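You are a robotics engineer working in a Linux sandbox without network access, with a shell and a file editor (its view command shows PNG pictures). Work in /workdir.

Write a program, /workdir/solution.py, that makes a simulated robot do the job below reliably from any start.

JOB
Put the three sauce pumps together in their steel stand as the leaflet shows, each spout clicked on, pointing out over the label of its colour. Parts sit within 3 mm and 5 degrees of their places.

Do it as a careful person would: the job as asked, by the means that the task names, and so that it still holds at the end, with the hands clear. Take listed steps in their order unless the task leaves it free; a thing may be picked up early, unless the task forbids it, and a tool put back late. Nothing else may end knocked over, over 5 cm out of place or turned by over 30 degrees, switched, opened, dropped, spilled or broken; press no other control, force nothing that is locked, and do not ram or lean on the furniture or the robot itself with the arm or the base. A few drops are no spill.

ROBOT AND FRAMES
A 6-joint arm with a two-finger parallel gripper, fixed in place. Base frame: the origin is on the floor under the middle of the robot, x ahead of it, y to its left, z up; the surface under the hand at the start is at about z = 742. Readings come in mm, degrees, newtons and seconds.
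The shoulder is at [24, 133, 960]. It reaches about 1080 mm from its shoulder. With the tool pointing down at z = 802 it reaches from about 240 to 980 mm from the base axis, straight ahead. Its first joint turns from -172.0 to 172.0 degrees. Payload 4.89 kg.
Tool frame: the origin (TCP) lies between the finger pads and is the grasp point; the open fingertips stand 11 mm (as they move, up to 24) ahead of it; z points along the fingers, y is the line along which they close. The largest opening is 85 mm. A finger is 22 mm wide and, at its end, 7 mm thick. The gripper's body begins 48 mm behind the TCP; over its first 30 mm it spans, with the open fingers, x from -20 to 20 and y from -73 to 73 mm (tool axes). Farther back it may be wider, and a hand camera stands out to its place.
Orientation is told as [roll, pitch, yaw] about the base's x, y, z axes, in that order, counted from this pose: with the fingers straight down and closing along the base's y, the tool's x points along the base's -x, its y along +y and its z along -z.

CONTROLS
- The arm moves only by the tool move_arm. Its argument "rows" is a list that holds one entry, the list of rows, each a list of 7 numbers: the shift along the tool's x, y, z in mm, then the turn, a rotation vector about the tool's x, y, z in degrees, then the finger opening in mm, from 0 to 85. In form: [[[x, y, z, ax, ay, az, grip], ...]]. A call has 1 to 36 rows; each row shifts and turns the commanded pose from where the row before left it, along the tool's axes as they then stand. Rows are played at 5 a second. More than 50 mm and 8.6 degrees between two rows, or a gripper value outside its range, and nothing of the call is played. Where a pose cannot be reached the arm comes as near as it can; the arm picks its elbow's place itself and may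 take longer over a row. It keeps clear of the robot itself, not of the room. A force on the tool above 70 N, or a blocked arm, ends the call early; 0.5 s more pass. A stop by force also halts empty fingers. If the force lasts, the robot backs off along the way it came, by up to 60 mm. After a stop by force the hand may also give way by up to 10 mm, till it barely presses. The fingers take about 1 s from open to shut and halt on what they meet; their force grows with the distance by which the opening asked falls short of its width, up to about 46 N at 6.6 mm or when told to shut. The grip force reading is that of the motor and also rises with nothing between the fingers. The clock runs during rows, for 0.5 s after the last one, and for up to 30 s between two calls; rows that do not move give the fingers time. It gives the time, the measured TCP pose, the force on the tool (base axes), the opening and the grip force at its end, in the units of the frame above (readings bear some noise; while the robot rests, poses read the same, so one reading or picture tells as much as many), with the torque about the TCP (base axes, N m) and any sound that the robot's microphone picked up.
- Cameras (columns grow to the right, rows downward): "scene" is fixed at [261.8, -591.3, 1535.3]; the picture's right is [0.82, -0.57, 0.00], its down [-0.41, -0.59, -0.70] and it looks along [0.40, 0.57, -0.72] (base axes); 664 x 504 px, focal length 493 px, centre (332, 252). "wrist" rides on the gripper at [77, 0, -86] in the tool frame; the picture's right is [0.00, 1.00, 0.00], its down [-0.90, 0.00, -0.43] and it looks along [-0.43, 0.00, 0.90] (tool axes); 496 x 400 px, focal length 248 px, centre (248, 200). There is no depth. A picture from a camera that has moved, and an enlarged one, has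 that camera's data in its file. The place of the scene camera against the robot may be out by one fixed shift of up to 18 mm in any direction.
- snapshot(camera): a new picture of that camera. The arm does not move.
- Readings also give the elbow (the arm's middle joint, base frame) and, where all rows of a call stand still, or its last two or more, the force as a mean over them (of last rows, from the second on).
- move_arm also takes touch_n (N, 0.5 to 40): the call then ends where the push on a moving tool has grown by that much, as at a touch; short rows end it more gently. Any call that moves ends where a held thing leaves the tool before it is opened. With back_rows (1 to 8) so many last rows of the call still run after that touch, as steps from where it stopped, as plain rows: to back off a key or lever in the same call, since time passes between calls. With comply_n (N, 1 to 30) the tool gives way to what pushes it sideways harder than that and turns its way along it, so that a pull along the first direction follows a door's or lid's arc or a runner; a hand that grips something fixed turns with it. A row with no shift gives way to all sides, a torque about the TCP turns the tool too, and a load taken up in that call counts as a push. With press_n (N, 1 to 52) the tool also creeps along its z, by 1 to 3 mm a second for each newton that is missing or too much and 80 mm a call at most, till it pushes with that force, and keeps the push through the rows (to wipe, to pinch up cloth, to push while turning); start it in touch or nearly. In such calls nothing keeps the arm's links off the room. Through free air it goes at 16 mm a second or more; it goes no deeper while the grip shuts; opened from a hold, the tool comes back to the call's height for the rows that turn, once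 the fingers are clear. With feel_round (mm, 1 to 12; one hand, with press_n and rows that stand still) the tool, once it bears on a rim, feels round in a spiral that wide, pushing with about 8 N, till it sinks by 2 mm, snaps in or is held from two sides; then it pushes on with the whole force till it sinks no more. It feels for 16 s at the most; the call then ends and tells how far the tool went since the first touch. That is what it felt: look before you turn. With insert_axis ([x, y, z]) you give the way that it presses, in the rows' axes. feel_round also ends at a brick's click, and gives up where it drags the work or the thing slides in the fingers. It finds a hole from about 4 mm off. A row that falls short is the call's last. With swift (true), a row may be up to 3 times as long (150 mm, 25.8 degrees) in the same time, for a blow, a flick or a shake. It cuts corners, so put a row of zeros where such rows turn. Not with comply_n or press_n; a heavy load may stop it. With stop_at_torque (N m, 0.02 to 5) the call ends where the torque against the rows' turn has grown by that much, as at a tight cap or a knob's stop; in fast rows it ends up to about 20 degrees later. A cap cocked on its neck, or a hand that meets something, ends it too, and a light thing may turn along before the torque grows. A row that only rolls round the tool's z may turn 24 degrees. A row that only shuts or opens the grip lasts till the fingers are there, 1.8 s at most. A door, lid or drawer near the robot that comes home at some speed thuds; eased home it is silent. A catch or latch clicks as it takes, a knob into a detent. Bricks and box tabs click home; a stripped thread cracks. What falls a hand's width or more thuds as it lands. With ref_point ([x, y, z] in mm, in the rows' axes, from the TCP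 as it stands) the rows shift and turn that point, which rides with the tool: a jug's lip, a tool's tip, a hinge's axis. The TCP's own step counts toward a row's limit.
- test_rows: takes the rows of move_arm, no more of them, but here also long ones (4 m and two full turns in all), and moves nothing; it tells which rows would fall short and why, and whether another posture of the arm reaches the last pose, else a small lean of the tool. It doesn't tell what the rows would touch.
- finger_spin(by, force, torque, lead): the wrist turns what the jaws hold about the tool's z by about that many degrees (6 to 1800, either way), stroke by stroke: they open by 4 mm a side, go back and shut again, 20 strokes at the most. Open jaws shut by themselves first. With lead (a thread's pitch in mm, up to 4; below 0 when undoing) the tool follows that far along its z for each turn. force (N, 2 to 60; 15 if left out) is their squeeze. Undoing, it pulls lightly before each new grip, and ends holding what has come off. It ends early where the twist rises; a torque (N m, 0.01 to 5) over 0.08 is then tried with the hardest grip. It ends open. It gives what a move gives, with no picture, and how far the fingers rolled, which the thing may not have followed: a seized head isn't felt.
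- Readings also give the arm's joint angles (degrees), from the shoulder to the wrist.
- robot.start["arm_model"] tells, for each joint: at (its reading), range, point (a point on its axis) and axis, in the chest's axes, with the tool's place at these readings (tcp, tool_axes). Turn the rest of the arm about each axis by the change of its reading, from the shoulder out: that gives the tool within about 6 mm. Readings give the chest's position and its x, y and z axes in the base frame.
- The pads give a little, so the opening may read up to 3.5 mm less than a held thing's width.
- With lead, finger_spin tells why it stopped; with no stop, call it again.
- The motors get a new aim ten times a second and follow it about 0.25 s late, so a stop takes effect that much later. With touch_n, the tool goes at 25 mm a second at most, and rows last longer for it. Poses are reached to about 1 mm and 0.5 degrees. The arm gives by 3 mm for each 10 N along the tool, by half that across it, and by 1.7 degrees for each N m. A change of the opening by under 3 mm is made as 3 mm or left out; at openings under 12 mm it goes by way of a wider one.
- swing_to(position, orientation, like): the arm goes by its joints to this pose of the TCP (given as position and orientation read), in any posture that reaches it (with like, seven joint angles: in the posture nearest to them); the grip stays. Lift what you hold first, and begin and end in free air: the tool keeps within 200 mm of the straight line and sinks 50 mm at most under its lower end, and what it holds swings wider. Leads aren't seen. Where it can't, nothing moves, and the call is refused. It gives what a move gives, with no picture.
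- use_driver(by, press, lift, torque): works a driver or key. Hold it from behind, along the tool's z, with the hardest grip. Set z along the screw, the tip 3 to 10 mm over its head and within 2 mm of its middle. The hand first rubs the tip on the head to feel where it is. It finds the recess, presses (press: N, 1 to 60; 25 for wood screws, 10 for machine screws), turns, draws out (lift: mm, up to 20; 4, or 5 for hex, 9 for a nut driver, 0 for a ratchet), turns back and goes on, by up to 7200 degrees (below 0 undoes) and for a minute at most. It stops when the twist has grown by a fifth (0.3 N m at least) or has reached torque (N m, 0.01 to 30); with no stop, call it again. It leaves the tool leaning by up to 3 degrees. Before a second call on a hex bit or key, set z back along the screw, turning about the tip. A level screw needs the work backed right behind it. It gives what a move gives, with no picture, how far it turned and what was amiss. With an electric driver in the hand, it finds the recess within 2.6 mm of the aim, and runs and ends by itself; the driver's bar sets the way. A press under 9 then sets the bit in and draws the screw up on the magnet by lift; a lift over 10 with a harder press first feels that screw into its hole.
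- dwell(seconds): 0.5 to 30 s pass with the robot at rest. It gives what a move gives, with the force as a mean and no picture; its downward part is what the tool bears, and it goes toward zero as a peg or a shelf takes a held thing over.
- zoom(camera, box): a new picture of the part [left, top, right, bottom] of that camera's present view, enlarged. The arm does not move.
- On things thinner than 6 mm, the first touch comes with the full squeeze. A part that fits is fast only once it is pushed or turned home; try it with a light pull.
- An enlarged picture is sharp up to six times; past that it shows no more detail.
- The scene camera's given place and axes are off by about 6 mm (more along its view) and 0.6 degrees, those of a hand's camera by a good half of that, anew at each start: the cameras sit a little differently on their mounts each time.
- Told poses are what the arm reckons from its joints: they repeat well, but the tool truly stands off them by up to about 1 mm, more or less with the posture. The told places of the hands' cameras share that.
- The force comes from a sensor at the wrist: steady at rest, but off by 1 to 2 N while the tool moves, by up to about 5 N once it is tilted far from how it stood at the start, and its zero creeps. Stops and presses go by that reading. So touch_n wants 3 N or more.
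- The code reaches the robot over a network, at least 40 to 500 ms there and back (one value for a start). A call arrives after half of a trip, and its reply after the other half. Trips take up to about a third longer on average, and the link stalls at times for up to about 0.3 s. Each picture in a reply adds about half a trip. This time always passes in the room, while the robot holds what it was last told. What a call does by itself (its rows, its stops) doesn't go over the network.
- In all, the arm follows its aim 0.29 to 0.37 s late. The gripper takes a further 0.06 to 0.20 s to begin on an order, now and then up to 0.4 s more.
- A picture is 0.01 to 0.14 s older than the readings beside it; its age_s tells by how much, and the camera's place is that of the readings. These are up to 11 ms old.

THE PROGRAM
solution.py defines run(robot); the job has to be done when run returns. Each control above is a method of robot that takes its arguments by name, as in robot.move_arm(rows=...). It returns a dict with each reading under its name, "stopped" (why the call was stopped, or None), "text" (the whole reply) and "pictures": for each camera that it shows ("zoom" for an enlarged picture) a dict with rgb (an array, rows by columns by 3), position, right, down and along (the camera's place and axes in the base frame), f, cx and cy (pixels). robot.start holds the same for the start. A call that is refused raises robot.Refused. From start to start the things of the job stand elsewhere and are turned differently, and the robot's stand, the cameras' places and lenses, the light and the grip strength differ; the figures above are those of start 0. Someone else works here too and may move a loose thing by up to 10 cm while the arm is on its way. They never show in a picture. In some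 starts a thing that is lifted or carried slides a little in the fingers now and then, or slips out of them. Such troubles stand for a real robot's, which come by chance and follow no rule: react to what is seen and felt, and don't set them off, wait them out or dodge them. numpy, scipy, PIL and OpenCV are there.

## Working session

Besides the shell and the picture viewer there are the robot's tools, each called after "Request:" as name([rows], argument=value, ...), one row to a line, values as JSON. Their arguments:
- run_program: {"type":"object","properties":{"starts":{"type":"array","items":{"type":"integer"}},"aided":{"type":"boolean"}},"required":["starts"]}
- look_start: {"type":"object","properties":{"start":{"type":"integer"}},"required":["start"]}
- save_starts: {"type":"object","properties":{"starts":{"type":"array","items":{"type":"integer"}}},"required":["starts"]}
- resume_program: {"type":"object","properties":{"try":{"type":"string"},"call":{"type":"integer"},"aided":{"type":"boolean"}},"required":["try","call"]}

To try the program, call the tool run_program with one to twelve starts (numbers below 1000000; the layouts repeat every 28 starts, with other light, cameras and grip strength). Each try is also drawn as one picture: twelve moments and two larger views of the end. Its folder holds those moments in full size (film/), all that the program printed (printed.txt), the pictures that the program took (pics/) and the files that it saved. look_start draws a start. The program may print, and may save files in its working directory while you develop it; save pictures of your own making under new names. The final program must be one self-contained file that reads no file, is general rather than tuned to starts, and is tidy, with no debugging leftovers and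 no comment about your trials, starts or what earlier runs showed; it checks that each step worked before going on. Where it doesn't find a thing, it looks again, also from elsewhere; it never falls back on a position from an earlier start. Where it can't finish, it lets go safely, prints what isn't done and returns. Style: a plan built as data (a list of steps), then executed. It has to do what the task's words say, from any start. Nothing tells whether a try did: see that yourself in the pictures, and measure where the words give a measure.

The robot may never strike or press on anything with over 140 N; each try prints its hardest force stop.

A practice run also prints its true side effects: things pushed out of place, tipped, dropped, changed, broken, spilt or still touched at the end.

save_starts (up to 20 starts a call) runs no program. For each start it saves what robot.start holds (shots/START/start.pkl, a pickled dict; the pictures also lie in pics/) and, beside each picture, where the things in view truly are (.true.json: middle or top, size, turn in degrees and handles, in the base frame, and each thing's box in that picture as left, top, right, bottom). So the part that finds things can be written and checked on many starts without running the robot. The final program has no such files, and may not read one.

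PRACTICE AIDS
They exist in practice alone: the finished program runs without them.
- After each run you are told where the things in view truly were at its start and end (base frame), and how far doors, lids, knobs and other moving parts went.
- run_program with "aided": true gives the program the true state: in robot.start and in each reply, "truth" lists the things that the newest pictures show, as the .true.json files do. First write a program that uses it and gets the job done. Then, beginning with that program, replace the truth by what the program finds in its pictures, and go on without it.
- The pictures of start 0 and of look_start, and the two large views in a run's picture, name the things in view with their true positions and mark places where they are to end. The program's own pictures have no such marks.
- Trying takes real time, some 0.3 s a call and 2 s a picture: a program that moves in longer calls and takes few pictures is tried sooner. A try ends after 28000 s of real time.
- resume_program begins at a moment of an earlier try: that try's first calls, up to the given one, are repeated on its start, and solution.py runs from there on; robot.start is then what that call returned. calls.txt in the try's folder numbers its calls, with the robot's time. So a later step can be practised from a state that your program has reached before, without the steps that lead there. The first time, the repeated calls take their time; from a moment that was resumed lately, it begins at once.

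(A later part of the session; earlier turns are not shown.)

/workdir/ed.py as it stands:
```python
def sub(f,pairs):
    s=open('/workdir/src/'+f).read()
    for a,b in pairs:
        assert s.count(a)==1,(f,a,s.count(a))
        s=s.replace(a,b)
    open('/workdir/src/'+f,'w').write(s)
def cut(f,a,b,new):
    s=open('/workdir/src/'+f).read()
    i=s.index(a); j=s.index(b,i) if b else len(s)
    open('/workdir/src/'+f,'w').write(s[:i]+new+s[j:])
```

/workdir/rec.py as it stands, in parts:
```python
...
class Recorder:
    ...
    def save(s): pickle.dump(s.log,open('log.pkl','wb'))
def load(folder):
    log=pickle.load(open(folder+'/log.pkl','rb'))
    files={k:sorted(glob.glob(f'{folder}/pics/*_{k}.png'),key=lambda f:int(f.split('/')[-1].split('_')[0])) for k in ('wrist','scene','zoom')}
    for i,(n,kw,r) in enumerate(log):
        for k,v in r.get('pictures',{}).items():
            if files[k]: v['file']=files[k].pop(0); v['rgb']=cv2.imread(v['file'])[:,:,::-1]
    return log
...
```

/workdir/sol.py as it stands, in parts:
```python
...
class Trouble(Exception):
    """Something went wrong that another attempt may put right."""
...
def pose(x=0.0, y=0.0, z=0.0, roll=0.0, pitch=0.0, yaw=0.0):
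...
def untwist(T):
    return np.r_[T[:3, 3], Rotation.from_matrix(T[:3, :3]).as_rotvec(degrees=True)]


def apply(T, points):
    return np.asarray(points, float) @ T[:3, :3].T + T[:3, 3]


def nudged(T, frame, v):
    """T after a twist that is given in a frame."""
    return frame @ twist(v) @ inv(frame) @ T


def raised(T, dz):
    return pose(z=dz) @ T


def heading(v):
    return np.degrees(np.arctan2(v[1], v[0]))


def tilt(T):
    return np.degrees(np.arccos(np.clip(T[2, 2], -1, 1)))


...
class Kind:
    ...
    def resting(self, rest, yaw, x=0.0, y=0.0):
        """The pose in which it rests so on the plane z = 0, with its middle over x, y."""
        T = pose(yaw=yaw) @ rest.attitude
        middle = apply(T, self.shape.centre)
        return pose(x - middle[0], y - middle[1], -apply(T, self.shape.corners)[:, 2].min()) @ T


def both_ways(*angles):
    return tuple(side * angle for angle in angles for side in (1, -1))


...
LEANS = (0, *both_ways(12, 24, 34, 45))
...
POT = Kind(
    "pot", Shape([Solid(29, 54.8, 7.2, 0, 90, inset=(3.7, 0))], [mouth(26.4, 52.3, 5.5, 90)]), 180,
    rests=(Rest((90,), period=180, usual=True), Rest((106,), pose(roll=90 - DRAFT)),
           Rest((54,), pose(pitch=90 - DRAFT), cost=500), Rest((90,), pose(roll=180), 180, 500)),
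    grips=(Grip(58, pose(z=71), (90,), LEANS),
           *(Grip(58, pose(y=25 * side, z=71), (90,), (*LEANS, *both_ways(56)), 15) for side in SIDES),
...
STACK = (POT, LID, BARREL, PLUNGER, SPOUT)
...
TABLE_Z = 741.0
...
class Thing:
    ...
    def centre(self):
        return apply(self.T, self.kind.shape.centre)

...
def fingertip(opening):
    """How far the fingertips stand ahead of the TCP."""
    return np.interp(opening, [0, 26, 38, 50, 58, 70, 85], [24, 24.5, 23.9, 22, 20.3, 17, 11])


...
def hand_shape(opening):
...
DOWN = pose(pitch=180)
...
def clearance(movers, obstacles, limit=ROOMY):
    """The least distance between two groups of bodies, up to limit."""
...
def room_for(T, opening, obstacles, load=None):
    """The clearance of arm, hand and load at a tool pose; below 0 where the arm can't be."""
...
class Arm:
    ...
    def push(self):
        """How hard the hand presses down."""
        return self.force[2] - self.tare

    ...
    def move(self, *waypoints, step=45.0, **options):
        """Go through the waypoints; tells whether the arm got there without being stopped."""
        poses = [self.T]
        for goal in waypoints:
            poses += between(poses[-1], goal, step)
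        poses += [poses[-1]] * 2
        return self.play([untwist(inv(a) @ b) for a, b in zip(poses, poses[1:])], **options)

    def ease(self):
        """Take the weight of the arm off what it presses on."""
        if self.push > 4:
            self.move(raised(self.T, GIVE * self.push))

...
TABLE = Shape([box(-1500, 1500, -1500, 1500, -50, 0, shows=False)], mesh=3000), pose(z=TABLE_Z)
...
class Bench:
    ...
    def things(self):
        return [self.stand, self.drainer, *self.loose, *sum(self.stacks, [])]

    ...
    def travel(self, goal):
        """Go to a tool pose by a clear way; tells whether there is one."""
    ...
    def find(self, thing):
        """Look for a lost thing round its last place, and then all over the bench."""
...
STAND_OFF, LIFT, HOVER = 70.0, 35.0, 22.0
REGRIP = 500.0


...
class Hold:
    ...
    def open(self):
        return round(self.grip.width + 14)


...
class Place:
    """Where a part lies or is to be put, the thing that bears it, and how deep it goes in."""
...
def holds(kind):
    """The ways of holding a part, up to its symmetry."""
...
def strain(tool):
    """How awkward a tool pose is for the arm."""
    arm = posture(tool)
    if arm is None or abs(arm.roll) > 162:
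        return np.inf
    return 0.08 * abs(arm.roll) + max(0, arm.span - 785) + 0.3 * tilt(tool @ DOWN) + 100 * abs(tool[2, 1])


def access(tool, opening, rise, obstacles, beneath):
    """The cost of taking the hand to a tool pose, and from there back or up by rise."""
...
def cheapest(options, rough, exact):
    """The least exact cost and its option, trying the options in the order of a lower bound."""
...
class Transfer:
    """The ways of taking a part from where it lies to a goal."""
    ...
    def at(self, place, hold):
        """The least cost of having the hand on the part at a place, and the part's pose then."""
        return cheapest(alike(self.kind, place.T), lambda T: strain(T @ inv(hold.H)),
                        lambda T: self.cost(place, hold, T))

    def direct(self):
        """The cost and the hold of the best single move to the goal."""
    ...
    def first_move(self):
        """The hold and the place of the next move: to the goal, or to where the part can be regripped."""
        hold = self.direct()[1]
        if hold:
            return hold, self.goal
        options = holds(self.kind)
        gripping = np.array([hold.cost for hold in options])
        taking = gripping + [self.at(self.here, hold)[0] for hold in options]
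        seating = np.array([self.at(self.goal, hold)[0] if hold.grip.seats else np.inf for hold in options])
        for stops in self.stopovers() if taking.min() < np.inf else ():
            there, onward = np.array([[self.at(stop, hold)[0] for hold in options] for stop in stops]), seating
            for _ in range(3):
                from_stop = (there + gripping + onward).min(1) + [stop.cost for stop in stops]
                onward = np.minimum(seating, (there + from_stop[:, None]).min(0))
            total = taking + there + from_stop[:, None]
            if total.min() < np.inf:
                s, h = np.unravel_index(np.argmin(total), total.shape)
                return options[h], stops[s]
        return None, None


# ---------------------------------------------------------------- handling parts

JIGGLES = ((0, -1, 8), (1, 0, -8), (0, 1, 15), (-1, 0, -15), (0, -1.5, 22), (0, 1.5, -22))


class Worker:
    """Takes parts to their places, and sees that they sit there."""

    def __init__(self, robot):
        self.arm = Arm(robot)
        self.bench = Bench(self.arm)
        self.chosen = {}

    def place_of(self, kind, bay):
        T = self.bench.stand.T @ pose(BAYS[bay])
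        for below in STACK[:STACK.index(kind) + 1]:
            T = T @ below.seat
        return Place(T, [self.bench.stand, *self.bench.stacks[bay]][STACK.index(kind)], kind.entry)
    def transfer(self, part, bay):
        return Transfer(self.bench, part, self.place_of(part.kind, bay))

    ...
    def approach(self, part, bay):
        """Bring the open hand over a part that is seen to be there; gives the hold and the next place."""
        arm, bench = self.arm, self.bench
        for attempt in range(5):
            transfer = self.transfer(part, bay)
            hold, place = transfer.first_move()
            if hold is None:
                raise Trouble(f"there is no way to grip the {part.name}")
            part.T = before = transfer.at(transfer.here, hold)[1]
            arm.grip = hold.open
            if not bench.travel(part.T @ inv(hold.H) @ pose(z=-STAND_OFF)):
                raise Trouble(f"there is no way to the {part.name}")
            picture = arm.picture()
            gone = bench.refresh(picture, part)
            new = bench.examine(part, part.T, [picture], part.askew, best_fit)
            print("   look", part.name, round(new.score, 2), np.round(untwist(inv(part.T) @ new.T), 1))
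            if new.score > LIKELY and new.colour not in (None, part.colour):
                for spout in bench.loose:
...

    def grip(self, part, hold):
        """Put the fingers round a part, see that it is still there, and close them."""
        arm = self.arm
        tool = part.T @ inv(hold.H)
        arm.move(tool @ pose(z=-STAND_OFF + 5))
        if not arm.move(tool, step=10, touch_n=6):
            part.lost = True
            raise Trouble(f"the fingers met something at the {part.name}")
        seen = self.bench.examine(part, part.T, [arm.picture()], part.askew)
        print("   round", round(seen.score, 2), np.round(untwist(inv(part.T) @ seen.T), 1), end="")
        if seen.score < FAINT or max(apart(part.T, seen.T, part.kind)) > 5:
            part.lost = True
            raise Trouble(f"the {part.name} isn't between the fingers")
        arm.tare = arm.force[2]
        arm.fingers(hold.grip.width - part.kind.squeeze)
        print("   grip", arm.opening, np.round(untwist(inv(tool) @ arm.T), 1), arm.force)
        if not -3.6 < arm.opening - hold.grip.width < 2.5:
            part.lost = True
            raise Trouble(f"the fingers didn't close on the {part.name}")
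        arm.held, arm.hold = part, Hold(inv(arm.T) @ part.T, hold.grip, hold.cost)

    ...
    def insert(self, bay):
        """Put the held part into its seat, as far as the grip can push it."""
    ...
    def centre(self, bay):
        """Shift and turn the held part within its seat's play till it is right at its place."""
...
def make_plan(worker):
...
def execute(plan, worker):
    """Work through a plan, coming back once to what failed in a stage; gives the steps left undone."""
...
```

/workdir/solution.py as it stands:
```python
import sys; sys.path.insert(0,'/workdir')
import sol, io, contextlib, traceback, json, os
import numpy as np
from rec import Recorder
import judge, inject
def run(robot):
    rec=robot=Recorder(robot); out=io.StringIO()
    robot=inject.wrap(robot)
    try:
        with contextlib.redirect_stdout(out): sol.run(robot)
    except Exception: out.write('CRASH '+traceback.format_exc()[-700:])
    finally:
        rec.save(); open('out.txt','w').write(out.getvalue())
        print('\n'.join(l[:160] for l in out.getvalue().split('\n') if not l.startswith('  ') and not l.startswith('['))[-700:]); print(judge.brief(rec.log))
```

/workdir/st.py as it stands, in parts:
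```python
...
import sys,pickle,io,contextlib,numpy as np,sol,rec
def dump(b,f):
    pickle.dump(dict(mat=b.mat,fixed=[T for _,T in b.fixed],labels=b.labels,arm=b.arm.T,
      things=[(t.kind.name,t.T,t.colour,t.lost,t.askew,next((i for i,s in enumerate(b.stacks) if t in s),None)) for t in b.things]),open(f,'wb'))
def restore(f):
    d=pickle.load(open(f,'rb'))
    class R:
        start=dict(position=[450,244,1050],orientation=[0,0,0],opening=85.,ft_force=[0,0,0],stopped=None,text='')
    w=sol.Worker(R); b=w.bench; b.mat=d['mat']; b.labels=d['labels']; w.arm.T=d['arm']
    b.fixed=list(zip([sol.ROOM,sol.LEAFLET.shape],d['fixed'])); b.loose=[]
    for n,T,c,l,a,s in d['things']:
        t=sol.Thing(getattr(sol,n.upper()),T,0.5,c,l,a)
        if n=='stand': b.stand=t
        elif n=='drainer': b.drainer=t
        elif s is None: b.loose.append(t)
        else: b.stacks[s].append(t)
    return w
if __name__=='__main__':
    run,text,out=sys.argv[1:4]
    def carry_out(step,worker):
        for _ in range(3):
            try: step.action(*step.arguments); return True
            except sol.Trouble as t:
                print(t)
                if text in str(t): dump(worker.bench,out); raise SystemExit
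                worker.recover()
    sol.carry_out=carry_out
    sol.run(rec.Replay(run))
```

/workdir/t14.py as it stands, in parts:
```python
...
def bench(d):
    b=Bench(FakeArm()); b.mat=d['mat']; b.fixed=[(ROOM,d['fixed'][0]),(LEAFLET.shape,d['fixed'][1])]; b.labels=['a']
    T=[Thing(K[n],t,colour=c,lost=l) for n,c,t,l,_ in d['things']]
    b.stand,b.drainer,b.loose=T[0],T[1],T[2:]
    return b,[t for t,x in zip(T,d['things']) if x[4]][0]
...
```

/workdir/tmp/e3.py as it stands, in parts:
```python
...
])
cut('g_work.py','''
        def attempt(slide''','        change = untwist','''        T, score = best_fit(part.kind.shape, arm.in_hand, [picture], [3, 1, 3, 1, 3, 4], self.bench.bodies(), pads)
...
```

View /workdir/runs/021_start13/film.png

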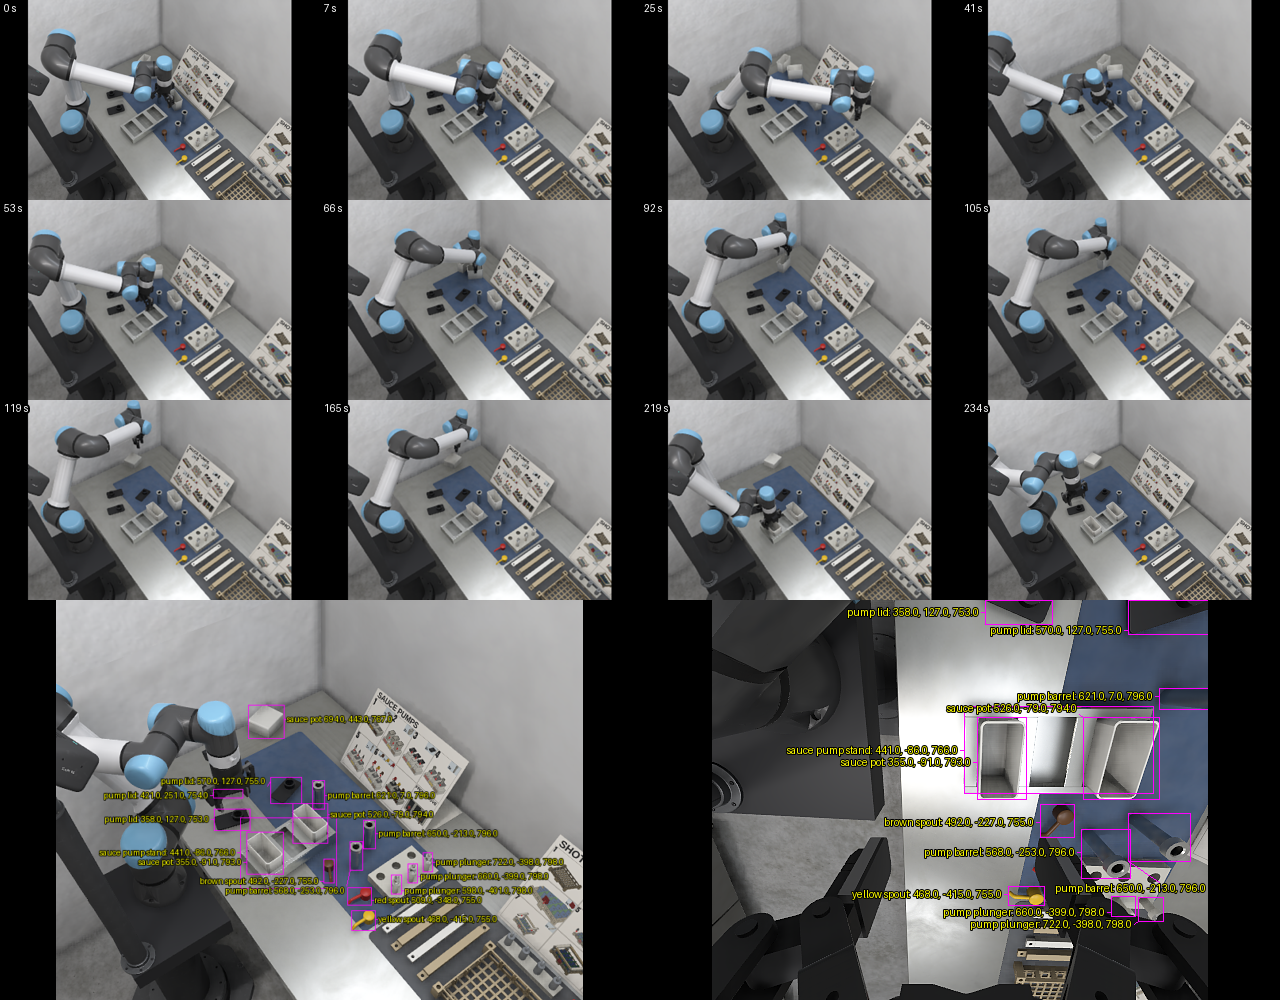

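```bash
cd /workdir && python - <<'E'
from ed import *
sub('f_grips.py',[
('''                return options[h], stops[s]
        return None, None
''','''                return options[h], stops[s]
        return None, None

    def slide(self):
        """Tool poses that slide the part, with the fingertips on its top, to where it can be gripped; or None."""
        start, shape, bodies = self.part.T, self.kind.shape, self.bench.bodies(self.part)
        top = pose(*self.part.centre[:2], apply(start, shape.corners)[:, 2].max())
        tools = sorted((top @ pose(yaw=yaw) @ pose(pitch=lean) @ DOWN @ pose(z=-fingertip(SPREAD))
                        for yaw in ALL_ROUND for lean in LEANS[:5]), key=strain)
        tools = [T for T in tools if access(T, SPREAD, LIFT, bodies, [TABLE]) < np.inf]
        tight = clearance([(shape, start)], bodies, 8) - 1
        moves = itertools.product(range(-240, 241, 60), range(-240, 241, 60), range(-180, 181, 30))
        for x, y, turn in sorted(moves, key=norm) if tools else ():
            ways = [pose(s * x, s * y) @ top @ pose(yaw=s ** 2 * turn) @ inv(top) for s in np.linspace(0, 1, 13)]
            self.here = Place(ways[-1] @ start)
            if all(clearance([(shape, W @ start)], bodies) > tight for W in ways[::-1]) and self.direct()[0] < 160:
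                for T in tools:
                    if all(room_for(W @ T, SPREAD, bodies) > 2 for W in ways[::-1]):
                        return [W @ T for W in ways]
        return None
'''),
('REGRIP = 500.0\n','REGRIP, SPREAD = 500.0, 45\n')])
sub('g_work.py',[
('''            if hold is None:
                raise Trouble(f"there is no way to grip the {part.name}")
''','''            if hold is None:
                self.slide(part, transfer.slide())
                continue
'''),
('''    def grip(self, part, hold):
''','''    def slide(self, part, way):
        """Set the fingertips on a part that can't be gripped where it lies, and slide it along a way."""
        arm = self.arm
        arm.grip = SPREAD
        if way is None or not self.bench.travel(raised(way[0], LIFT)):
            raise Trouble(f"there is no way to grip the {part.name}")
        arm.tare = arm.force[2]
        if not arm.move(raised(way[0], -12), step=4, touch_n=6):
            print("   on top", np.round(untwist(inv(way[0]) @ arm.T), 1), arm.force)
            arm.move(*[raised(T, (arm.T - way[0])[2, 3]) for T in way], step=10, press_n=12)
            print("   slid", np.round(untwist(inv(way[-1]) @ arm.T), 1), arm.force, arm.stopped)
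            part.T = way[-1] @ inv(way[0]) @ part.T
            arm.ease()
        arm.move(raised(arm.T, LIFT), step=15)
        part.lost = True
        self.bench.find(part)

    def grip(self, part, hold):
''')])
E
sh build.sh
python - <<'E'
s=open('/workdir/st.py').read()
s=s.replace("def dump(b,f):\n    pickle.dump(dict(","def dump(w,f):\n    b=w.bench\n    pickle.dump(dict(call=b.arm.robot.i,mount=b.arm.mount,white=b.arm.white,grip=b.arm.grip,chosen=[(k.name,bay,b.things.index(t)) for (k,bay),t in w.chosen.items()],")
s=s.replace("def restore(f):","def restore(f,robot=None):").replace("w=sol.Worker(R);","w=sol.Worker(robot or R); w.arm.mount=d['mount']; w.arm.white=d['white']; w.arm.grip=d['grip'];")
s=s.replace("; w.arm.T=d['arm']","\n    if robot is None: w.arm.T=d['arm']")
s=s.replace("    return w\n","    w.chosen={(getattr(sol,k.upper()),bay):b.things[i] for k,bay,i in d['chosen']}\n    return w\n")
s=s.replace("dump(worker.bench,out);","dump(worker,out); print('call',worker.arm.robot.i);")
s=s.replace("    sol.carry_out=carry_out\n","    sol.carry_out=carry_out; sol.Transfer.slide=lambda s:None\n")
open('/workdir/st.py','w').write(s)
E
python st.py runs/021_start23 "no way to grip" tmp/s23.pkl | tail -1 & python st.py runs/021_start13 "no way to grip" tmp/s13.pkl | tail -1; wait
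cat > t17.py <<'E'
import sys,st,time
from sol import *
np.set_printoptions(suppress=True,precision=1,linewidth=180)
w=st.restore(sys.argv[1]); b=w.bench
part=[t for t in b.loose if t.kind is POT and tilt(t.T)>45][0]
t=time.time(); way=w.transfer(part,int(sys.argv[2])).slide(); print(time.time()-t)
if way: print(way[0][:3,3],tilt(way[0]@DOWN),way[-1][:3,3],heading((way[-1]@inv(way[0]))[:,0]))
E
python t17.py tmp/s23.pkl 2; python t17.py tmp/s13.pkl 1; sed -n '1,3p;55,75p' runs/021_start13/calls.txt | cut -c1-150
```

```text
call 76
call 60
1.1513848304748535
[802.4 399.2 821.7] 0.0 [802.4 339.2 821.7] 59.99999999999999
1.049006700515747
[693.2 443.2 822.6] 0.0 [693.2 383.2 822.6] 59.99999999999999
1 0.2 s snapshot
2 4.2 s move_arm
3 4.5 s snapshot
55 153.6 s move_arm
56 154.1 s snapshot
57 158.6 s move_arm
58 159.1 s snapshot
59 165.3 s move_arm
60 165.7 s snapshot
61 194.1 s move_arm
62 194.6 s snapshot
63 197.1 s move_arm
64 201.2 s move_arm
65 201.7 s snapshot
66 204.0 s move_arm
67 206.9 s move_arm
68 211.2 s move_arm
69 211.8 s zoom
70 214.3 s move_arm
71 219.1 s move_arm
72 220.8 s move_arm
73 222.5 s move_arm
74 224.2 s move_arm
75 225.8 s move_arm
```

```bash
cd /workdir && cat > res.py <<'E'
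import sys; sys.path.insert(0,'/workdir')
import sol, io, contextlib, traceback, json, os, glob, pickle
import numpy as np
from rec import Recorder
import judge, inject, st
STAGES=('pot',)
def run(robot):
    rec=robot=Recorder(robot); out=io.StringIO()
    try:
        with contextlib.redirect_stdout(out):
            f=min(glob.glob('/workdir/tmp/s[0-9]*.pkl'),key=lambda f:np.linalg.norm(pickle.load(open(f,'rb'))['arm'][:3,3]-robot.start['position']))
            w=st.restore(f,robot)
            first=inject.first(w) if hasattr(inject,'first') else None
            done=lambda s: len(w.bench.stacks[s.arguments[1]])>sol.STACK.index(s.arguments[0])
            left=sol.execute([s for s in sol.make_plan(w) if s.stage in STAGES and not done(s)],w); print('left',[s.what for s in left])
    except Exception: out.write('CRASH '+traceback.format_exc()[-700:])
    finally:
        rec.save(); open('out.txt','w').write(out.getvalue())
        print('\n'.join(l[:160] for l in out.getvalue().split('\n') if not l.startswith('['))[-2500:])
E
cp res.py solution.py
```

```text
(no output)
```

Request:
resume_program(try="021_start13", call=60, aided=true)

```text
start 13: the program ran to its end; ended at 166 s after 0 calls; force stops 0; side effects: none; picture: runs/022_start13/film.png
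truly, at the start (base frame, mm): sauce pump stand middle [441.0, -86.0, 766.0], turned -176.0 degrees; sauce pot middle [693.0, -63.0, 786.0], turned 172.0 degrees; pump lid middle [570.0, 127.0, 755.0], turned 110.0 degrees; pump barrel middle [650.0, -213.0, 796.0], turned -149.0 degrees; pump plunger middle [598.0, -401.0, 798.0], turned -89.0 degrees; sauce pot middle [744.0, 229.0, 786.0], turned -119.0 degrees; pump lid middle [358.0, 127.0, 753.0], turned 75.0 degrees; pump barrel middle [568.0, -253.0, 796.0], turned -74.0 degrees; pump plunger middle [660.0, -399.0, 798.0], turned -89.0 degrees; sauce pot middle [729.0, 349.0, 786.0], turned 114.0 degrees; pump lid middle [421.0, 251.0, 754.0], turned -107.0 degrees; pump barrel middle [621.0, 7.0, 796.0], turned 174.0 degrees; pump plunger middle [722.0, -398.0, 798.0], turned -89.0 degrees; red spout middle [509.0, -348.0, 755.0], turned -97.0 degrees; yellow spout middle [468.0, -415.0, 755.0], turned -91.0 degrees; brown spout middle [492.0, -227.0, 755.0], turned -30.0 degrees
truly, at the end (base frame, mm): sauce pump stand middle [441.0, -86.0, 766.0], turned -176.0 degrees; sauce pot middle [693.0, -63.0, 786.0], turned 172.0 degrees; pump lid middle [570.0, 127.0, 755.0], turned 110.0 degrees; pump barrel middle [650.0, -213.0, 796.0], turned -149.0 degrees; pump plunger middle [598.0, -401.0, 798.0], turned -89.0 degrees; sauce pot middle [526.0, -79.0, 794.0], turned -176.0 degrees; pump lid middle [358.0, 127.0, 753.0], turned 75.0 degrees; pump barrel middle [568.0, -253.0, 796.0], turned -74.0 degrees; pump plunger middle [660.0, -399.0, 798.0], turned -89.0 degrees; sauce pot middle [694.0, 443.0, 767.0], turned 113.0 degrees; pump lid middle [421.0, 251.0, 754.0], turned -107.0 degrees;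 pump barrel middle [621.0, 7.0, 796.0], turned 174.0 degrees; pump plunger middle [722.0, -398.0, 798.0], turned -89.0 degrees; red spout middle [509.0, -348.0, 755.0], turned -97.0 degrees; yellow spout middle [468.0, -415.0, 755.0], turned -91.0 degrees; brown spout middle [492.0, -227.0, 755.0], turned -30.0 degrees
CRASH Traceback (most recent call last):
  File "solution.py", line 11, in run
    f=min(glob.glob('/workdir/tmp/s[0-9]*.pkl'),key=lambda f:np.linalg.norm(pickle.load(open(f,'rb'))['arm'][:3,3]-robot.start['position']))
  File "solution.py", line 11, in <lambda>
    f=min(glob.glob('/workdir/tmp/s[0-9]*.pkl'),key=lambda f:np.linalg.norm(pickle.load(open(f,'rb'))['arm'][:3,3]-robot.start['position']))
                                                                            ~~~~~~~~~~~~~~~~~~~~~~~~~^^^^^^^
TypeError: list indices must be integers or slices, not str
```

```bash
cd /workdir && mkdir -p tmp/state && mv tmp/s13.pkl tmp/s23.pkl tmp/state/ && sed -i 's#/workdir/tmp/s\[0-9\]\*.pkl#/workdir/tmp/state/*.pkl#' res.py && cp res.py solution.py
```

```text
(no output)
```

Request:
resume_program(try="021_start13", call=60, aided=true)

```text
start 13: the program ran to its end; ended at 1121 s after 236 calls; force stops 0; side effects: none; picture: runs/023_start13/film.png
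truly, at the start (base frame, mm): sauce pump stand middle [441.0, -86.0, 766.0], turned -176.0 degrees; sauce pot middle [693.0, -63.0, 786.0], turned 172.0 degrees; pump lid middle [570.0, 127.0, 755.0], turned 110.0 degrees; pump barrel middle [650.0, -213.0, 796.0], turned -149.0 degrees; pump plunger middle [598.0, -401.0, 798.0], turned -89.0 degrees; sauce pot middle [744.0, 229.0, 786.0], turned -119.0 degrees; pump lid middle [358.0, 127.0, 753.0], turned 75.0 degrees; pump barrel middle [568.0, -253.0, 796.0], turned -74.0 degrees; pump plunger middle [660.0, -399.0, 798.0], turned -89.0 degrees; sauce pot middle [729.0, 349.0, 786.0], turned 114.0 degrees; pump lid middle [421.0, 251.0, 754.0], turned -107.0 degrees; pump barrel middle [621.0, 7.0, 796.0], turned 174.0 degrees; pump plunger middle [722.0, -398.0, 798.0], turned -89.0 degrees; red spout middle [509.0, -348.0, 755.0], turned -97.0 degrees; yellow spout middle [468.0, -415.0, 755.0], turned -91.0 degrees; brown spout middle [492.0, -227.0, 755.0], turned -30.0 degrees
truly, at the end (base frame, mm): sauce pump stand middle [441.0, -86.0, 766.0], turned -176.0 degrees; sauce pot middle [355.0, -91.0, 793.0], turned -176.0 degrees; pump lid middle [570.0, 127.0, 755.0], turned 110.0 degrees; pump barrel middle [650.0, -213.0, 796.0], turned -149.0 degrees; pump plunger middle [598.0, -401.0, 798.0], turned -89.0 degrees; sauce pot middle [526.0, -79.0, 794.0], turned -176.0 degrees; pump lid middle [358.0, 127.0, 753.0], turned 75.0 degrees; pump barrel middle [568.0, -253.0, 796.0], turned -74.0 degrees; pump plunger middle [660.0, -399.0, 798.0], turned -89.0 degrees; sauce pot middle [441.0, -86.0, 794.0], turned -176.0 degrees; pump lid middle [421.0, 251.0, 754.0], turned -107.0 degrees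; pump barrel middle [621.0, 7.0, 796.0], turned 174.0 degrees; pump plunger middle [722.0, -398.0, 798.0], turned -89.0 degrees; red spout middle [509.0, -348.0, 755.0], turned -97.0 degrees; yellow spout middle [468.0, -415.0, 755.0], turned -91.0 degrees; brown spout middle [492.0, -227.0, 755.0], turned -30.0 degrees
-3.   0.5  4.6 -0.3 -0.7  0.3] [ 1.5  6.5 11.2] None
SEARCH pot [665. 419. 768.] 0.75 [665. 419. 768.] 88 0.74 False
Trouble (fit the pot of pump 2): the pot doesn't stay where it is seen.
   on top [ 0.4  0.3  4.2 -0.3  0.2 -0.3] [-0.3 -0.3  1.9]
   slid [-2.3  0.3  5.3 -0.5 -0.4  0.2] [ 0.8  5.1 12. ] None
SEARCH pot [661. 418. 768.] 0.75 [662. 418. 768.] 89 0.73 False
   on top [ 0.   0.5  3.1 -0.   0.  -0.4] [ 0.1 -0.1  1.5]
   slid [-2.9  0.6  4.2 -0.7 -0.7  0.5] [ 1.3  6.6 12.8] None
SEARCH pot [657. 417. 768.] 0.76 [658. 417. 768.] 90 0.68 False
   on top [ 0.1 -0.7  2.3 -0.2  0.1  0.3] [-0.3  0.2  0.9]
   slid [-2.5  0.9  2.8  0.  -0.5 -0. ] [ 0.1  6.6 11.4] None
SEARCH pot [651. 416. 768.] 0.7 [651. 416. 768.] 88 0.64 False
   on top [-0.3 -0.7  3.9 -0.2  0.  -0.3] [-0.3  0.   1.5]
   slid [-2.6  1.   4.8 -0.5 -0.2  0.4] [-0.7  5.  10.9] None
SEARCH pot [646. 413. 768.] 0.69 [646. 413. 768.] 88 0.68 False
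   look pot 0.67 [-0.1 -0.7  1.1 -0.7  0.1 -0.8]
   pot [645. 413. 768.] lean 43
   round 0.73 [-0.  -1.6 -1.4 -0.7 -0.   0.2]   grip 2.8 [ 0.4  0.3  0.3 -0.1 -0.1  0.2] [ 0.   0.  -0.4]
Trouble (fit the pot of pump 2): the pot slipped out of the fingers.
SEARCH pot [628. 421. 768.] 0.65 [628. 421. 768.] 88 0.66 False
   on top [ 0.1  0.2  3.8 -0.4  0.1 -0.1] [-0.1  0.   1.7]
   slid [-2.  -0.   4.4 -0.3 -0.2  0.4] [ 0.2  4.2 11.5] None
SEARCH pot [623. 414. 768.] 0.69 [623. 414. 768.] 88 0.67 False
   on top [-0.2 -0.5  3.8 -0.2  0.1 -0.1] [ 0.  -0.4  1.1]
   slid [-1.8  0.8  4.3 -0.4 -0.3  0.1] [-0.1  4.8 11.8] None
SEARCH pot [617. 411. 768.] 0.72 [617. 411. 768.] 88 0.68 False
   look pot 0.68 [ 0.3  1.3  2.   0.9 -0.4  0.1]
   pot [615. 411. 768.] lean 54
   round 0.75 [ 0.  -2.6 -1.2 -1.2 -0.1 -0. ]   grip 2.8 [ 0.3 -0.  -0.3  0.3  0.2 -0.1] [-0.4 -0.1 -0.2]
   hand 0.83 [-1.   0.7  0.6  0.2 -0.5 -0.2]
   support stand 0.61 [-1.1 -0.1 -0. ]; off 1.0
   lower 0.5 [-0.4  0.3  0.2] [-0.3 -1. ]
   centre [0.3 1. ] 0.1 [-0.4  0.3  0.2]   centre [-0.3  0.1] 0.0 [-0.6  0.1  0. ]
   sits pot 0.86 [-0.9  0.4  0.3] [-0.2  0.2 -0. ]
   look pot 0.85 [ 0.7 -0.2  0.1 -0.4  0.1 -0.2]
   pot [694. -63. 786.] lean 0
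   round 0.76 [-0.2 -0.2  0.1 -0.3  0.1 -0. ]   grip 57.7 [-0.  -0.4 -0.4  0.   0.1  0.2] [-0.2  0.3  0.8]
   hand 0.75 [ 0.2  0.7 -1.   0.  -0.3  0. ]
   support stand 0.48 [-0.5 -0.   0. ]; off 1.6
   lower 1.3 [-0.3 -0.4  0.5] [-0.2  0.2]
   centre [ 0.2 -0.2] -0.2 [-0.3 -0.4  0.5]
   sits pot 0.87 [ 0.8 -0.6  0.9] [-0.3 -0.   0.2]
left []
```

```bash
cd /workdir && head -22 runs/023_start13/out.txt; cat lg.py; python - <<'E'
import pickle,numpy as np
np.set_printoptions(suppress=True,precision=1,linewidth=180)
log=pickle.load(open('/workdir/runs/023_start13/log.pkl','rb'))
for i,(n,kw,r) in enumerate(log):
    if 'left the tool' in str(r.get('stopped')):
        for j in range(i-4,i+2):
            n,kw,r=log[j]; print(j,n,{k:(v if k!='rows' else (len(v[0]),np.array(v[0]).sum(0)[:6],v[0][-1][6])) for k,v in kw.items()},r.get('position'),r.get('opening'),r.get('finger_force'),r.get('ft_force'),r.get('stopped'),r.get('time_s'))
        print(log[i][2]['text'])
E
```

```text
   on top [-0.9  0.9  4.4 -0.3 -0.1 -0.2] [ 0.5 -0.2  1.8]
   slid [-1.4  0.2  8.2  0.5 -0.2  0.4] [ 0.2  3.6 11.8] None
SEARCH pot [691. 417. 768.] 0.71 [691. 416. 768.] 87 0.65 False
   on top [-0.4 -0.5  3.7 -0.1  0.  -0.3] [ 0.4 -0.4  1.6]
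   slid [ 0.2 -1.5  6.3  0.6 -0.3  0.3] [ 1.4 -1.3 11.7] None
SEARCH pot [686. 421. 768.] 0.74 [686. 420. 768.] 88 0.67 False
   on top [-0.  -0.2  3.7 -0.1  0.2 -0.2] [-0.3 -0.1  1.7]
   slid [ 0.3 -1.3  6.3  0.7 -0.2  0.2] [ 2.4 -1.8 11.8] None
SEARCH pot [678. 421. 768.] 0.72 [678. 421. 768.] 87 0.67 False
   on top [-0.2  0.2  3.8 -0.4  0.2 -0.3] [ 0.2 -0.4  1.9]
   slid [ 1.2 -1.9  6.3  1.   0.1  0.4] [ 3.2 -1.8 10.9] None
SEARCH pot [671. 419. 768.] 0.72 [670. 419. 768.] 88 0.67 False
   on top [-0.1 -0.6  3.9  0.  -0.   0.1] [-0.1 -0.1  1.4]
   slid [-3.   0.5  4.6 -0.3 -0.7  0.3] [ 1.5  6.5 11.2] None
SEARCH pot [665. 419. 768.] 0.75 [665. 419. 768.] 88 0.74 False
Trouble (fit the pot of pump 2): the pot doesn't stay where it is seen.
   on top [ 0.4  0.3  4.2 -0.3  0.2 -0.3] [-0.3 -0.3  1.9]
   slid [-2.3  0.3  5.3 -0.5 -0.4  0.2] [ 0.8  5.1 12. ] None
SEARCH pot [661. 418. 768.] 0.75 [662. 418. 768.] 89 0.73 False
   on top [ 0.   0.5  3.1 -0.   0.  -0.4] [ 0.1 -0.1  1.5]
   slid [-2.9  0.6  4.2 -0.7 -0.7  0.5] [ 1.3  6.6 12.8] None
SEARCH pot [657. 417. 768.] 0.76 [658. 417. 768.] 90 0.68 False
import sys,pickle,numpy as np
log=pickle.load(open(sys.argv[1]+'/log.pkl','rb')); a,b=int(sys.argv[2]),int(sys.argv[3])
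for i,(n,kw,r) in list(enumerate(log))[a:b]:
    if n=='snapshot' or n=='zoom': print(i,n); continue
    rows=np.array(kw.get('rows',[[[0]*7]])[0])
    extra=[l[:60] for l in r['text'].split('\n') if l.startswith(('heard','stopped')) or 'short' in l or 'reach' in l]
    print(i,'%.0f'%r['time_s'],len(rows),'g%d'%rows[-1,6],{k:v for k,v in kw.items() if k!='rows'} or '',r['position'],r['orientation'],'F',r['ft_force'],'op',r['opening'],*extra)
0 start {} [723.4, 408.4, 903.3] 53.2 0.0 [-0.1, 0.3, 0.8] None 165.7
1 move_arm {'rows': (18, array([-27.6, -40.7,  51.1,   7. , -10.2, -79. ]), 45.0)} [693.8, 442.7, 858.0] 45.1 0.1 [-0.1, -0.3, 0.2] None 172.1
2 move_arm {'rows': (14, array([ 0.3,  0.6, 47.4,  0.1,  0. , -0.3]), 45.0), 'touch_n': 6} [693.5, 444.4, 818.2] 45.1 0.0 [0.5, -0.2, 1.8] stopped in row 13: the force on the tool changed by as much as was asked; the commanded pose now lies on the row's line, as far along as the tool got 175.5
3 move_arm {'rows': (17, array([ 43.3, -39.5,  -0. ,   0.3,   0.1, -59.8]), 45.0), 'press_n': 12} [693.0, 384.6, 814.4] 42.7 3.1 [0.2, 3.6, 11.8] None 180.5
4 move_arm {'rows': (3, array([-0. , -0. , -3.5, -0. , -0. ,  0. ]), 45.0)} [693.1, 383.3, 814.4] 45.1 0.1 [0.7, 0.3, 3.2] stopped in row 3: the held thing left the tool; the commanded pose is now the measured one 182.0
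5 move_arm {'rows': (5, array([ -0.2,  -0.2, -35. ,   0. ,   0. ,  -0. ]), 45.0)} [692.9, 383.1, 849.0] 44.8 0.1 [-0.1, 0.5, -0.1] None 183.9
time_s: 182.0
position: [693.1, 383.3, 814.4]
orientation: [-0.3, -0.4, 89.6]
ft_force: [0.7, 0.3, 3.2]
mean force: [0.86, 2.61, 6.99]
wrist_torque: [0.01, 0.04, -0.01]
opening: 45.1
finger_force: 0.1
joint angles: [20.7, 43.9, 0.0, 78.5, 122.8, 89.7, -68.9]
elbow: [333.0, 110.9, 1265.9]
joints allow a turn about the tool's z of: [240.0, -100.0]
chest position: [0.1, -0.1, 959.9]
chest axes: [[1.0, 0.0, 0.0], [0.0, 1.0, 0.0], [0.0, 0.0, 1.0]]
stopped in row 3: the held thing left the tool; the commanded pose is now the measured one
157 move_arm {'rows': (9, array([-0.1,  0. , 65.4, -0.2, -0.1,  0.1]), 16.0), 'touch_n': 6} [582.0, 376.4, 777.5] 16.1 0.0 [-0.3, 0.2, -0.3] None 828.5
158 snapshot {'camera': 'wrist'} None None None None None None
159 move_arm {'rows': (1, array([0., 0., 0., 0., 0., 0.]), 0.0)} [581.9, 376.3, 777.6] 2.8 32.3 [0.0, 0.0, -0.4] None 830.7
160 move_arm {'rows': (7, array([-24. ,   0.6, -25.5,   0. ,  -0. ,   0. ]), 0.0), 'touch_n': 15} [582.0, 376.6, 812.8] 2.8 32.3 [-0.2, 0.1, -1.8] None 833.5
161 move_arm {'rows': (22, array([ -76.7, -522. ,  -66.6,   -1.2,   87.9,  -16.1]), 0.0)} [579.8, 368.7, 967.6] 0.0 29.7 [0.5, -0.2, -0.7] stopped in row 5: the held thing left the tool; the commanded pose is now the measured one 835.3
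162 move_arm {'rows': (11, array([-86.1,  22.6,  20.5, -11.7,  37.7, -29.3]), 0.0)} [668.3, 392.0, 986.1] 0.0 29.5 [-0.2, 0.2, -0.5] None 838.5
time_s: 835.3
position: [579.8, 368.7, 967.6]
orientation: [1.1, -42.0, -14.7]
ft_force: [0.5, -0.2, -0.7]
wrist_torque: [-0.05, 0.0, 0.03]
opening: 0.0
finger_force: 29.7
joint angles: [34.0, 20.7, 0.0, 111.3, 163.6, 119.3, 39.8]
elbow: [181.1, 89.9, 1358.1]
joints allow a turn about the tool's z of: [130.0, -210.0]
chest position: [0.1, -0.1, 959.9]
chest axes: [[1.0, 0.0, 0.0], [0.0, 1.0, 0.0001], [0.0, -0.0001, 1.0]]
stopped in row 5: the held thing left the tool; the commanded pose is now the measured one
```

```bash
cd /workdir && python - <<'E'
from ed import *
cut('f_grips.py','    def slide(self):',None,'''    def pushers(self, frame, opening):
        """Tool poses with both fingers just short of the part, ready to push it along a frame's x."""
        height = apply(self.part.T, self.kind.shape.corners)[:, 2].max() - TABLE_Z
        for roll, turn in itertools.product((0, 20, -20), (0, 180)):
            tip = pose(z=0.4 * height, roll=roll) @ pose(yaw=turn) @ DOWN @ pose(z=-fingertip(opening))
            yield next(T for T in (frame @ pose(-back) @ tip for back in itertools.count(0, 2))
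                       if clearance([(hand_shape(opening), T)], [self.part.body]) > PUSH_GAP)

    def shove(self):
        """The opening and the tool poses that push the part to where it can be gripped, and its pose there.

        With two fingers on its side, a part follows the hand along a gentle arc.
        """
        start, shape, bodies = self.part.T, self.kind.shape, self.bench.bodies(self.part)
        along = heading(start[:, np.argmin(abs(start[2, :3]))])
        tight, pushes = clearance([(shape, start)], bodies, 6) - 3, []
        for side in (0, 90, 180, 270):
            frame = pose(*self.part.centre[:2], TABLE_Z, yaw=along + side)
            opening = int(np.clip(np.ptp(apply(inv(frame) @ start, shape.corners)[:, 1]) - 40, 0, 45))
            tools = [T for T in self.pushers(frame, opening) if access(T, opening, 70, bodies, [TABLE]) < np.inf]
            for tool, bend in itertools.product(tools, (0, *both_ways(5, 10))):
                stride = pose(7.5) @ pose(yaw=bend) @ pose(7.5)
                T, way = start, [tool, nudged(tool, frame, [PUSH_GAP, 0, 0, 0, 0, 0])]
                for k in range(1, 19):
                    T, onward = (frame @ stride @ inv(frame) @ A for A in (T, way[-1]))
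                    if clearance([(shape, T)], bodies) < tight or room_for(onward, opening, bodies) < 2:
                        break
                    way = [*way, onward]
                    if k % 3 == 0:
                        pushes.append((opening, way, T))

        def rough(push):
            return len(push[1]) + strain(push[1][0])

        def exact(push):
            return rough(push) + cheapest(holds(self.kind), lambda hold: hold.cost,
                                          lambda hold: hold.cost + self.at(Place(push[2]), hold)[0])[0]

        return cheapest(pushes, rough, exact)[1]
''')
sub('f_grips.py',[('REGRIP, SPREAD = 500.0, 45\n','REGRIP, PUSH_GAP = 500.0, 5.0\n')])
sub('g_work.py',[('self.slide(part, transfer.slide())','self.shove(part, transfer.shove())')])
cut('g_work.py','    def slide(self, part, way):','    def grip(self, part, hold):','''    def shove(self, part, push):
        """Push a part that can't be gripped where it lies to a better place, and find it again."""
        arm = self.arm
        if push is None:
            raise Trouble(f"there is no way to grip the {part.name}")
        arm.grip, way, goal = push
        back = way[0] @ inv(way[1])
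        if not self.bench.travel(way[0] @ pose(z=-STAND_OFF)):
            raise Trouble(f"there is no way to the {part.name}")
        part.lost = True
        if arm.move(way[0], step=10, touch_n=6):
            if arm.move(*way[1:], touch_n=15):
                part.T = goal
            print("SHOVED", np.round(part.centre), np.round(untwist(inv(way[-1]) @ arm.T), 1), arm.force, arm.stopped)
            arm.move(arm.T @ inv(way[1]) @ way[0])
        arm.move(arm.T @ pose(z=-STAND_OFF), step=15)
        self.bench.find(part)

''')
sub('g_work.py',[('        back = way[0] @ inv(way[1])\n','')])
E
sh build.sh; sed -i 's/sol.Transfer.slide=/sol.Transfer.shove=/' st.py
cat > t17.py <<'E'
import sys,st,time
from sol import *
np.set_printoptions(suppress=True,precision=1,linewidth=180)
w=st.restore(sys.argv[1]); b=w.bench
part=[t for t in b.loose if t.kind is POT and tilt(t.T)>45][0]
t=time.time(); tr=w.transfer(part,int(sys.argv[2])); p=tr.shove(); print(time.time()-t)
if p:
    o,way,T=p; print(o,len(way),way[0][:3,3],tilt(way[0]@DOWN),way[-1][:3,3],apply(T,POT.shape.centre),heading(T[:,2])); part.T=T; print(w.transfer(part,int(sys.argv[2])).direct()[0])
E
python t17.py tmp/state/s23.pkl 2; python t17.py tmp/state/s13.pkl 1
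```

```text
1.908315896987915
45 8 [874.3 402.4 787. ] 0.0 [761.  412.5 787. ] [730.2 353.1 767.6] 152.54246113374657
137.58072199928006
0.3658881187438965
```

```bash
cd /workdir && python - <<'E'
from ed import *
cut('f_grips.py','    def pushers(self',None,'''    def pushers(self, frame):
        """Openings and tool poses with both fingers just short of the part, to push it along a frame's x."""
        _, width, height = np.ptp(apply(inv(frame) @ self.part.T, self.kind.shape.corners), axis=0)
        for roll, aside, turn in itertools.product((0, *both_ways(20, 38)), (0, -0.12, 0.12), (0, 180)):
            opening = int(np.clip(width - 40, 0, 45 - abs(roll) // 2))
            shift = aside * width + 0.3 * height * np.tan(np.radians(roll))
            tip = pose(0, shift, 0.4 * height, roll=roll) @ pose(yaw=turn) @ DOWN @ pose(z=-fingertip(opening))
            yield opening, next(T for T in (frame @ pose(-back) @ tip for back in itertools.count(20, 2))
                                if clearance([(hand_shape(opening), T)], [self.part.body]) > PUSH_GAP)

    def shove(self):
        """The opening and the tool poses that push the part to where it can be gripped, and its pose there.

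        With two fingers on its side, a part follows the hand along a gentle arc.
        """
        start, shape, bodies = self.part.T, self.kind.shape, self.bench.bodies(self.part)
        along = heading(start[:, np.argmin(abs(start[2, :3]))])
        tight, pushes = clearance([(shape, start)], bodies, 6) - 4, []
        for side in (0, 90, 180, 270):
            frame = pose(*self.part.centre[:2], TABLE_Z, yaw=along + side)
            hands = [(opening, T) for opening, T in self.pushers(frame)
                     if access(T, opening, LIFT, bodies, [TABLE]) < np.inf]
            for bend, straight in itertools.product((0, *both_ways(5, 10)), (0, 3)):
                moves = [pose()]
                for k in range(18):
                    stride = pose(7.5) @ pose(yaw=bend * (k >= straight)) @ pose(7.5)
                    onward = moves[-1] @ frame @ stride @ inv(frame)
                    if clearance([(shape, onward @ start)], bodies) < tight:
                        break
                    moves.append(onward)
                pushes += [(moves[:n], frame, hands) for n in range(4, len(moves) + 1, 3) if hands]

        def way(moves, frame, hands):
            for opening, tool in hands:
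                poses = [M @ nudged(tool, frame, [PUSH_GAP, 0, 0, 0, 0, 0]) for M in moves]
                if all(room_for(T, opening, bodies) > 2 for T in poses[::-1]):
                    return opening, [tool, *poses], moves[-1] @ start
            return None

        def cost(push):
            there = Place(push[0][-1] @ start)
            taking = cheapest(holds(self.kind), lambda h: h.cost, lambda h: h.cost + self.at(there, h)[0])[0]
            return 2 * len(push[0]) + taking if taking < np.inf and way(*push) else np.inf

        push = cheapest(pushes, lambda push: 2 * len(push[0]), cost)[1]
        return push and way(*push)
''')
E
sh build.sh; python t17.py tmp/state/s23.pkl 2; python t17.py tmp/state/s13.pkl 1
cat > t18.py <<'E'
import sys,st,time
from sol import *
np.set_printoptions(suppress=True,precision=0,linewidth=180)
rng=np.random.default_rng(int(sys.argv[2]))
w=st.restore(sys.argv[1]); b=w.bench
part=[t for t in b.loose if t.kind is POT and tilt(t.T)>45][0]
n=0
while n<int(sys.argv[3]):
    x,y,yaw=rng.uniform(-150,310),rng.uniform(200,505),rng.uniform(0,360)
    part.T=b.mat@POT.resting(POT.rests[2],yaw,x,y)
    if clearance([part.body],b.bodies(part))<0: continue
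    n+=1; t=time.time(); tr=w.transfer(part,1); h,pl=tr.first_move(); res='direct' if h and pl.support else 'stopover' if h else None
    if not h:
        p=tr.shove()
        res='NONE' if not p else 'shove op %d n %d tilt %d -> %s %d'%(p[0],len(p[1]),tilt(p[1][0]@DOWN),apply(inv(b.mat)@p[2],POT.shape.centre)[:2],heading(p[2][:,2]))
    print('%4.0f %4.0f open %4.0f gap %2.0f'%(x,y,heading(part.T[:,2]),clearance([part.body],b.bodies(part),99)),res,'%.0f s'%(time.time()-t))
E
python t18.py tmp/state/s23.pkl 1 25 > tmp/a.txt & python t18.py tmp/state/s13.pkl 2 25 > tmp/b.txt; wait; cat tmp/a.txt tmp/b.txt
```

```text
2.4375617504119873
45 8 [874.3 402.4 787.4] 0.0 [761.  412.5 787.4] [730.2 353.1 767.6] 152.54246113374657
137.58072199928006
2.663299322128296
26 8 [763.5 472.2 784.7] 38.00000000000001 [651.1 445.1 784.7] [641.7 374.7 767.4] 173.08525682041758
129.09444569745966
 286  295 open  152 gap 17 stopover 4 s
 231  325 open -162 gap 72 stopover 4 s
   2  440 open  109 gap 46 shove op 45 n 8 tilt 0 -> [-54. 376.] 168 4 s
  59  241 open  145 gap 46 stopover 4 s
 -21  348 open   -7 gap 14 stopover 4 s
 292  421 open -165 gap 18 stopover 5 s
  87  235 open -136 gap 59 stopover 4 s
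 207  387 open  -30 gap 79 shove op 45 n 8 tilt 0 -> [133. 344.] -89 4 s
 123  279 open  -58 gap 87 stopover 4 s
  84  356 open  -89 gap 85 stopover 4 s
 212  258 open  -71 gap 68 shove op 45 n 5 tilt 0 -> [168. 255.] -101 6 s
 246  467 open  170 gap 19 stopover 4 s
 181  455 open  101 gap 37 shove op 35 n 8 tilt 19 -> [117. 398.] 161 3 s
 293  246 open  173 gap 23 stopover 4 s
 262  329 open -148 gap 40 stopover 4 s
 230  470 open -122 gap 12 stopover 4 s
 -37  434 open   76 gap 16 shove op 45 n 11 tilt 0 -> [ 26. 331.] -13 3 s
 232  219 open  -63 gap 21 shove op 45 n 8 tilt 0 -> [147. 223.] -122 3 s
 168  254 open  143 gap 46 stopover 4 s
 184  399 open  155 gap 75 stopover 4 s
 249  393 open  -68 gap 51 shove op 45 n 5 tilt 0 -> [254. 349.] -98 3 s
   7  366 open   71 gap 54 shove op 45 n 11 tilt 0 -> [-45. 475.] -19 4 s
 308  274 open   92 gap  7 shove op 45 n 8 tilt 0 -> [312. 184.] 92 2 s
 171  239 open  135 gap 38 stopover 4 s
  44  403 open  164 gap 80 stopover 4 s
 -30  291 open  -67 gap 34 direct 0 s
-108  383 open  -98 gap 29 direct 0 s
 152  371 open   54 gap 25 shove op 45 n 11 tilt 0 -> [ 33. 352.] -35 4 s
  49  404 open  152 gap 70 direct 0 s
  30  257 open  125 gap  8 direct 0 s
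  85  472 open  -81 gap 23 direct 0 s
  -4  482 open  170 gap  4 direct 0 s
 -57  470 open -115 gap 15 direct 0 s
 241  397 open  146 gap 45 shove op 45 n 5 tilt 0 -> [200. 416.] 161 4 s
  88  381 open  -49 gap 62 direct 0 s
  52  472 open -139 gap  7 direct 0 s
 232  352 open -111 gap 13 NONE 2 s
   6  359 open   78 gap 79 shove op 45 n 8 tilt 0 -> [-52. 296.] 17 5 s
  60  474 open  -59 gap  9 direct 0 s
 135  354 open  -22 gap 15 shove op 45 n 5 tilt 0 -> [100. 381.] -52 5 s
 195  375 open -138 gap 21 direct 0 s
  83  494 open   82 gap  0 shove op 26 n 17 tilt 38 -> [-100.  393.] 156 2 s
 167  369 open   15 gap 34 shove op 45 n 11 tilt 0 -> [ 62. 430.] -74 3 s
 -14  483 open  -77 gap  9 direct 0 s
  91  202 open   53 gap  9 direct 0 s
 -53  334 open  109 gap 39 shove op 45 n 5 tilt 0 -> [-29. 297.] 138 5 s
 109  435 open   23 gap 45 shove op 45 n 8 tilt 0 -> [ 24. 445.] -36 4 s
 -65  339 open -119 gap 23 direct 0 s
 266  464 open  -74 gap 26 NONE 1 s
  27  336 open  -70 gap 61 direct 0 s
```

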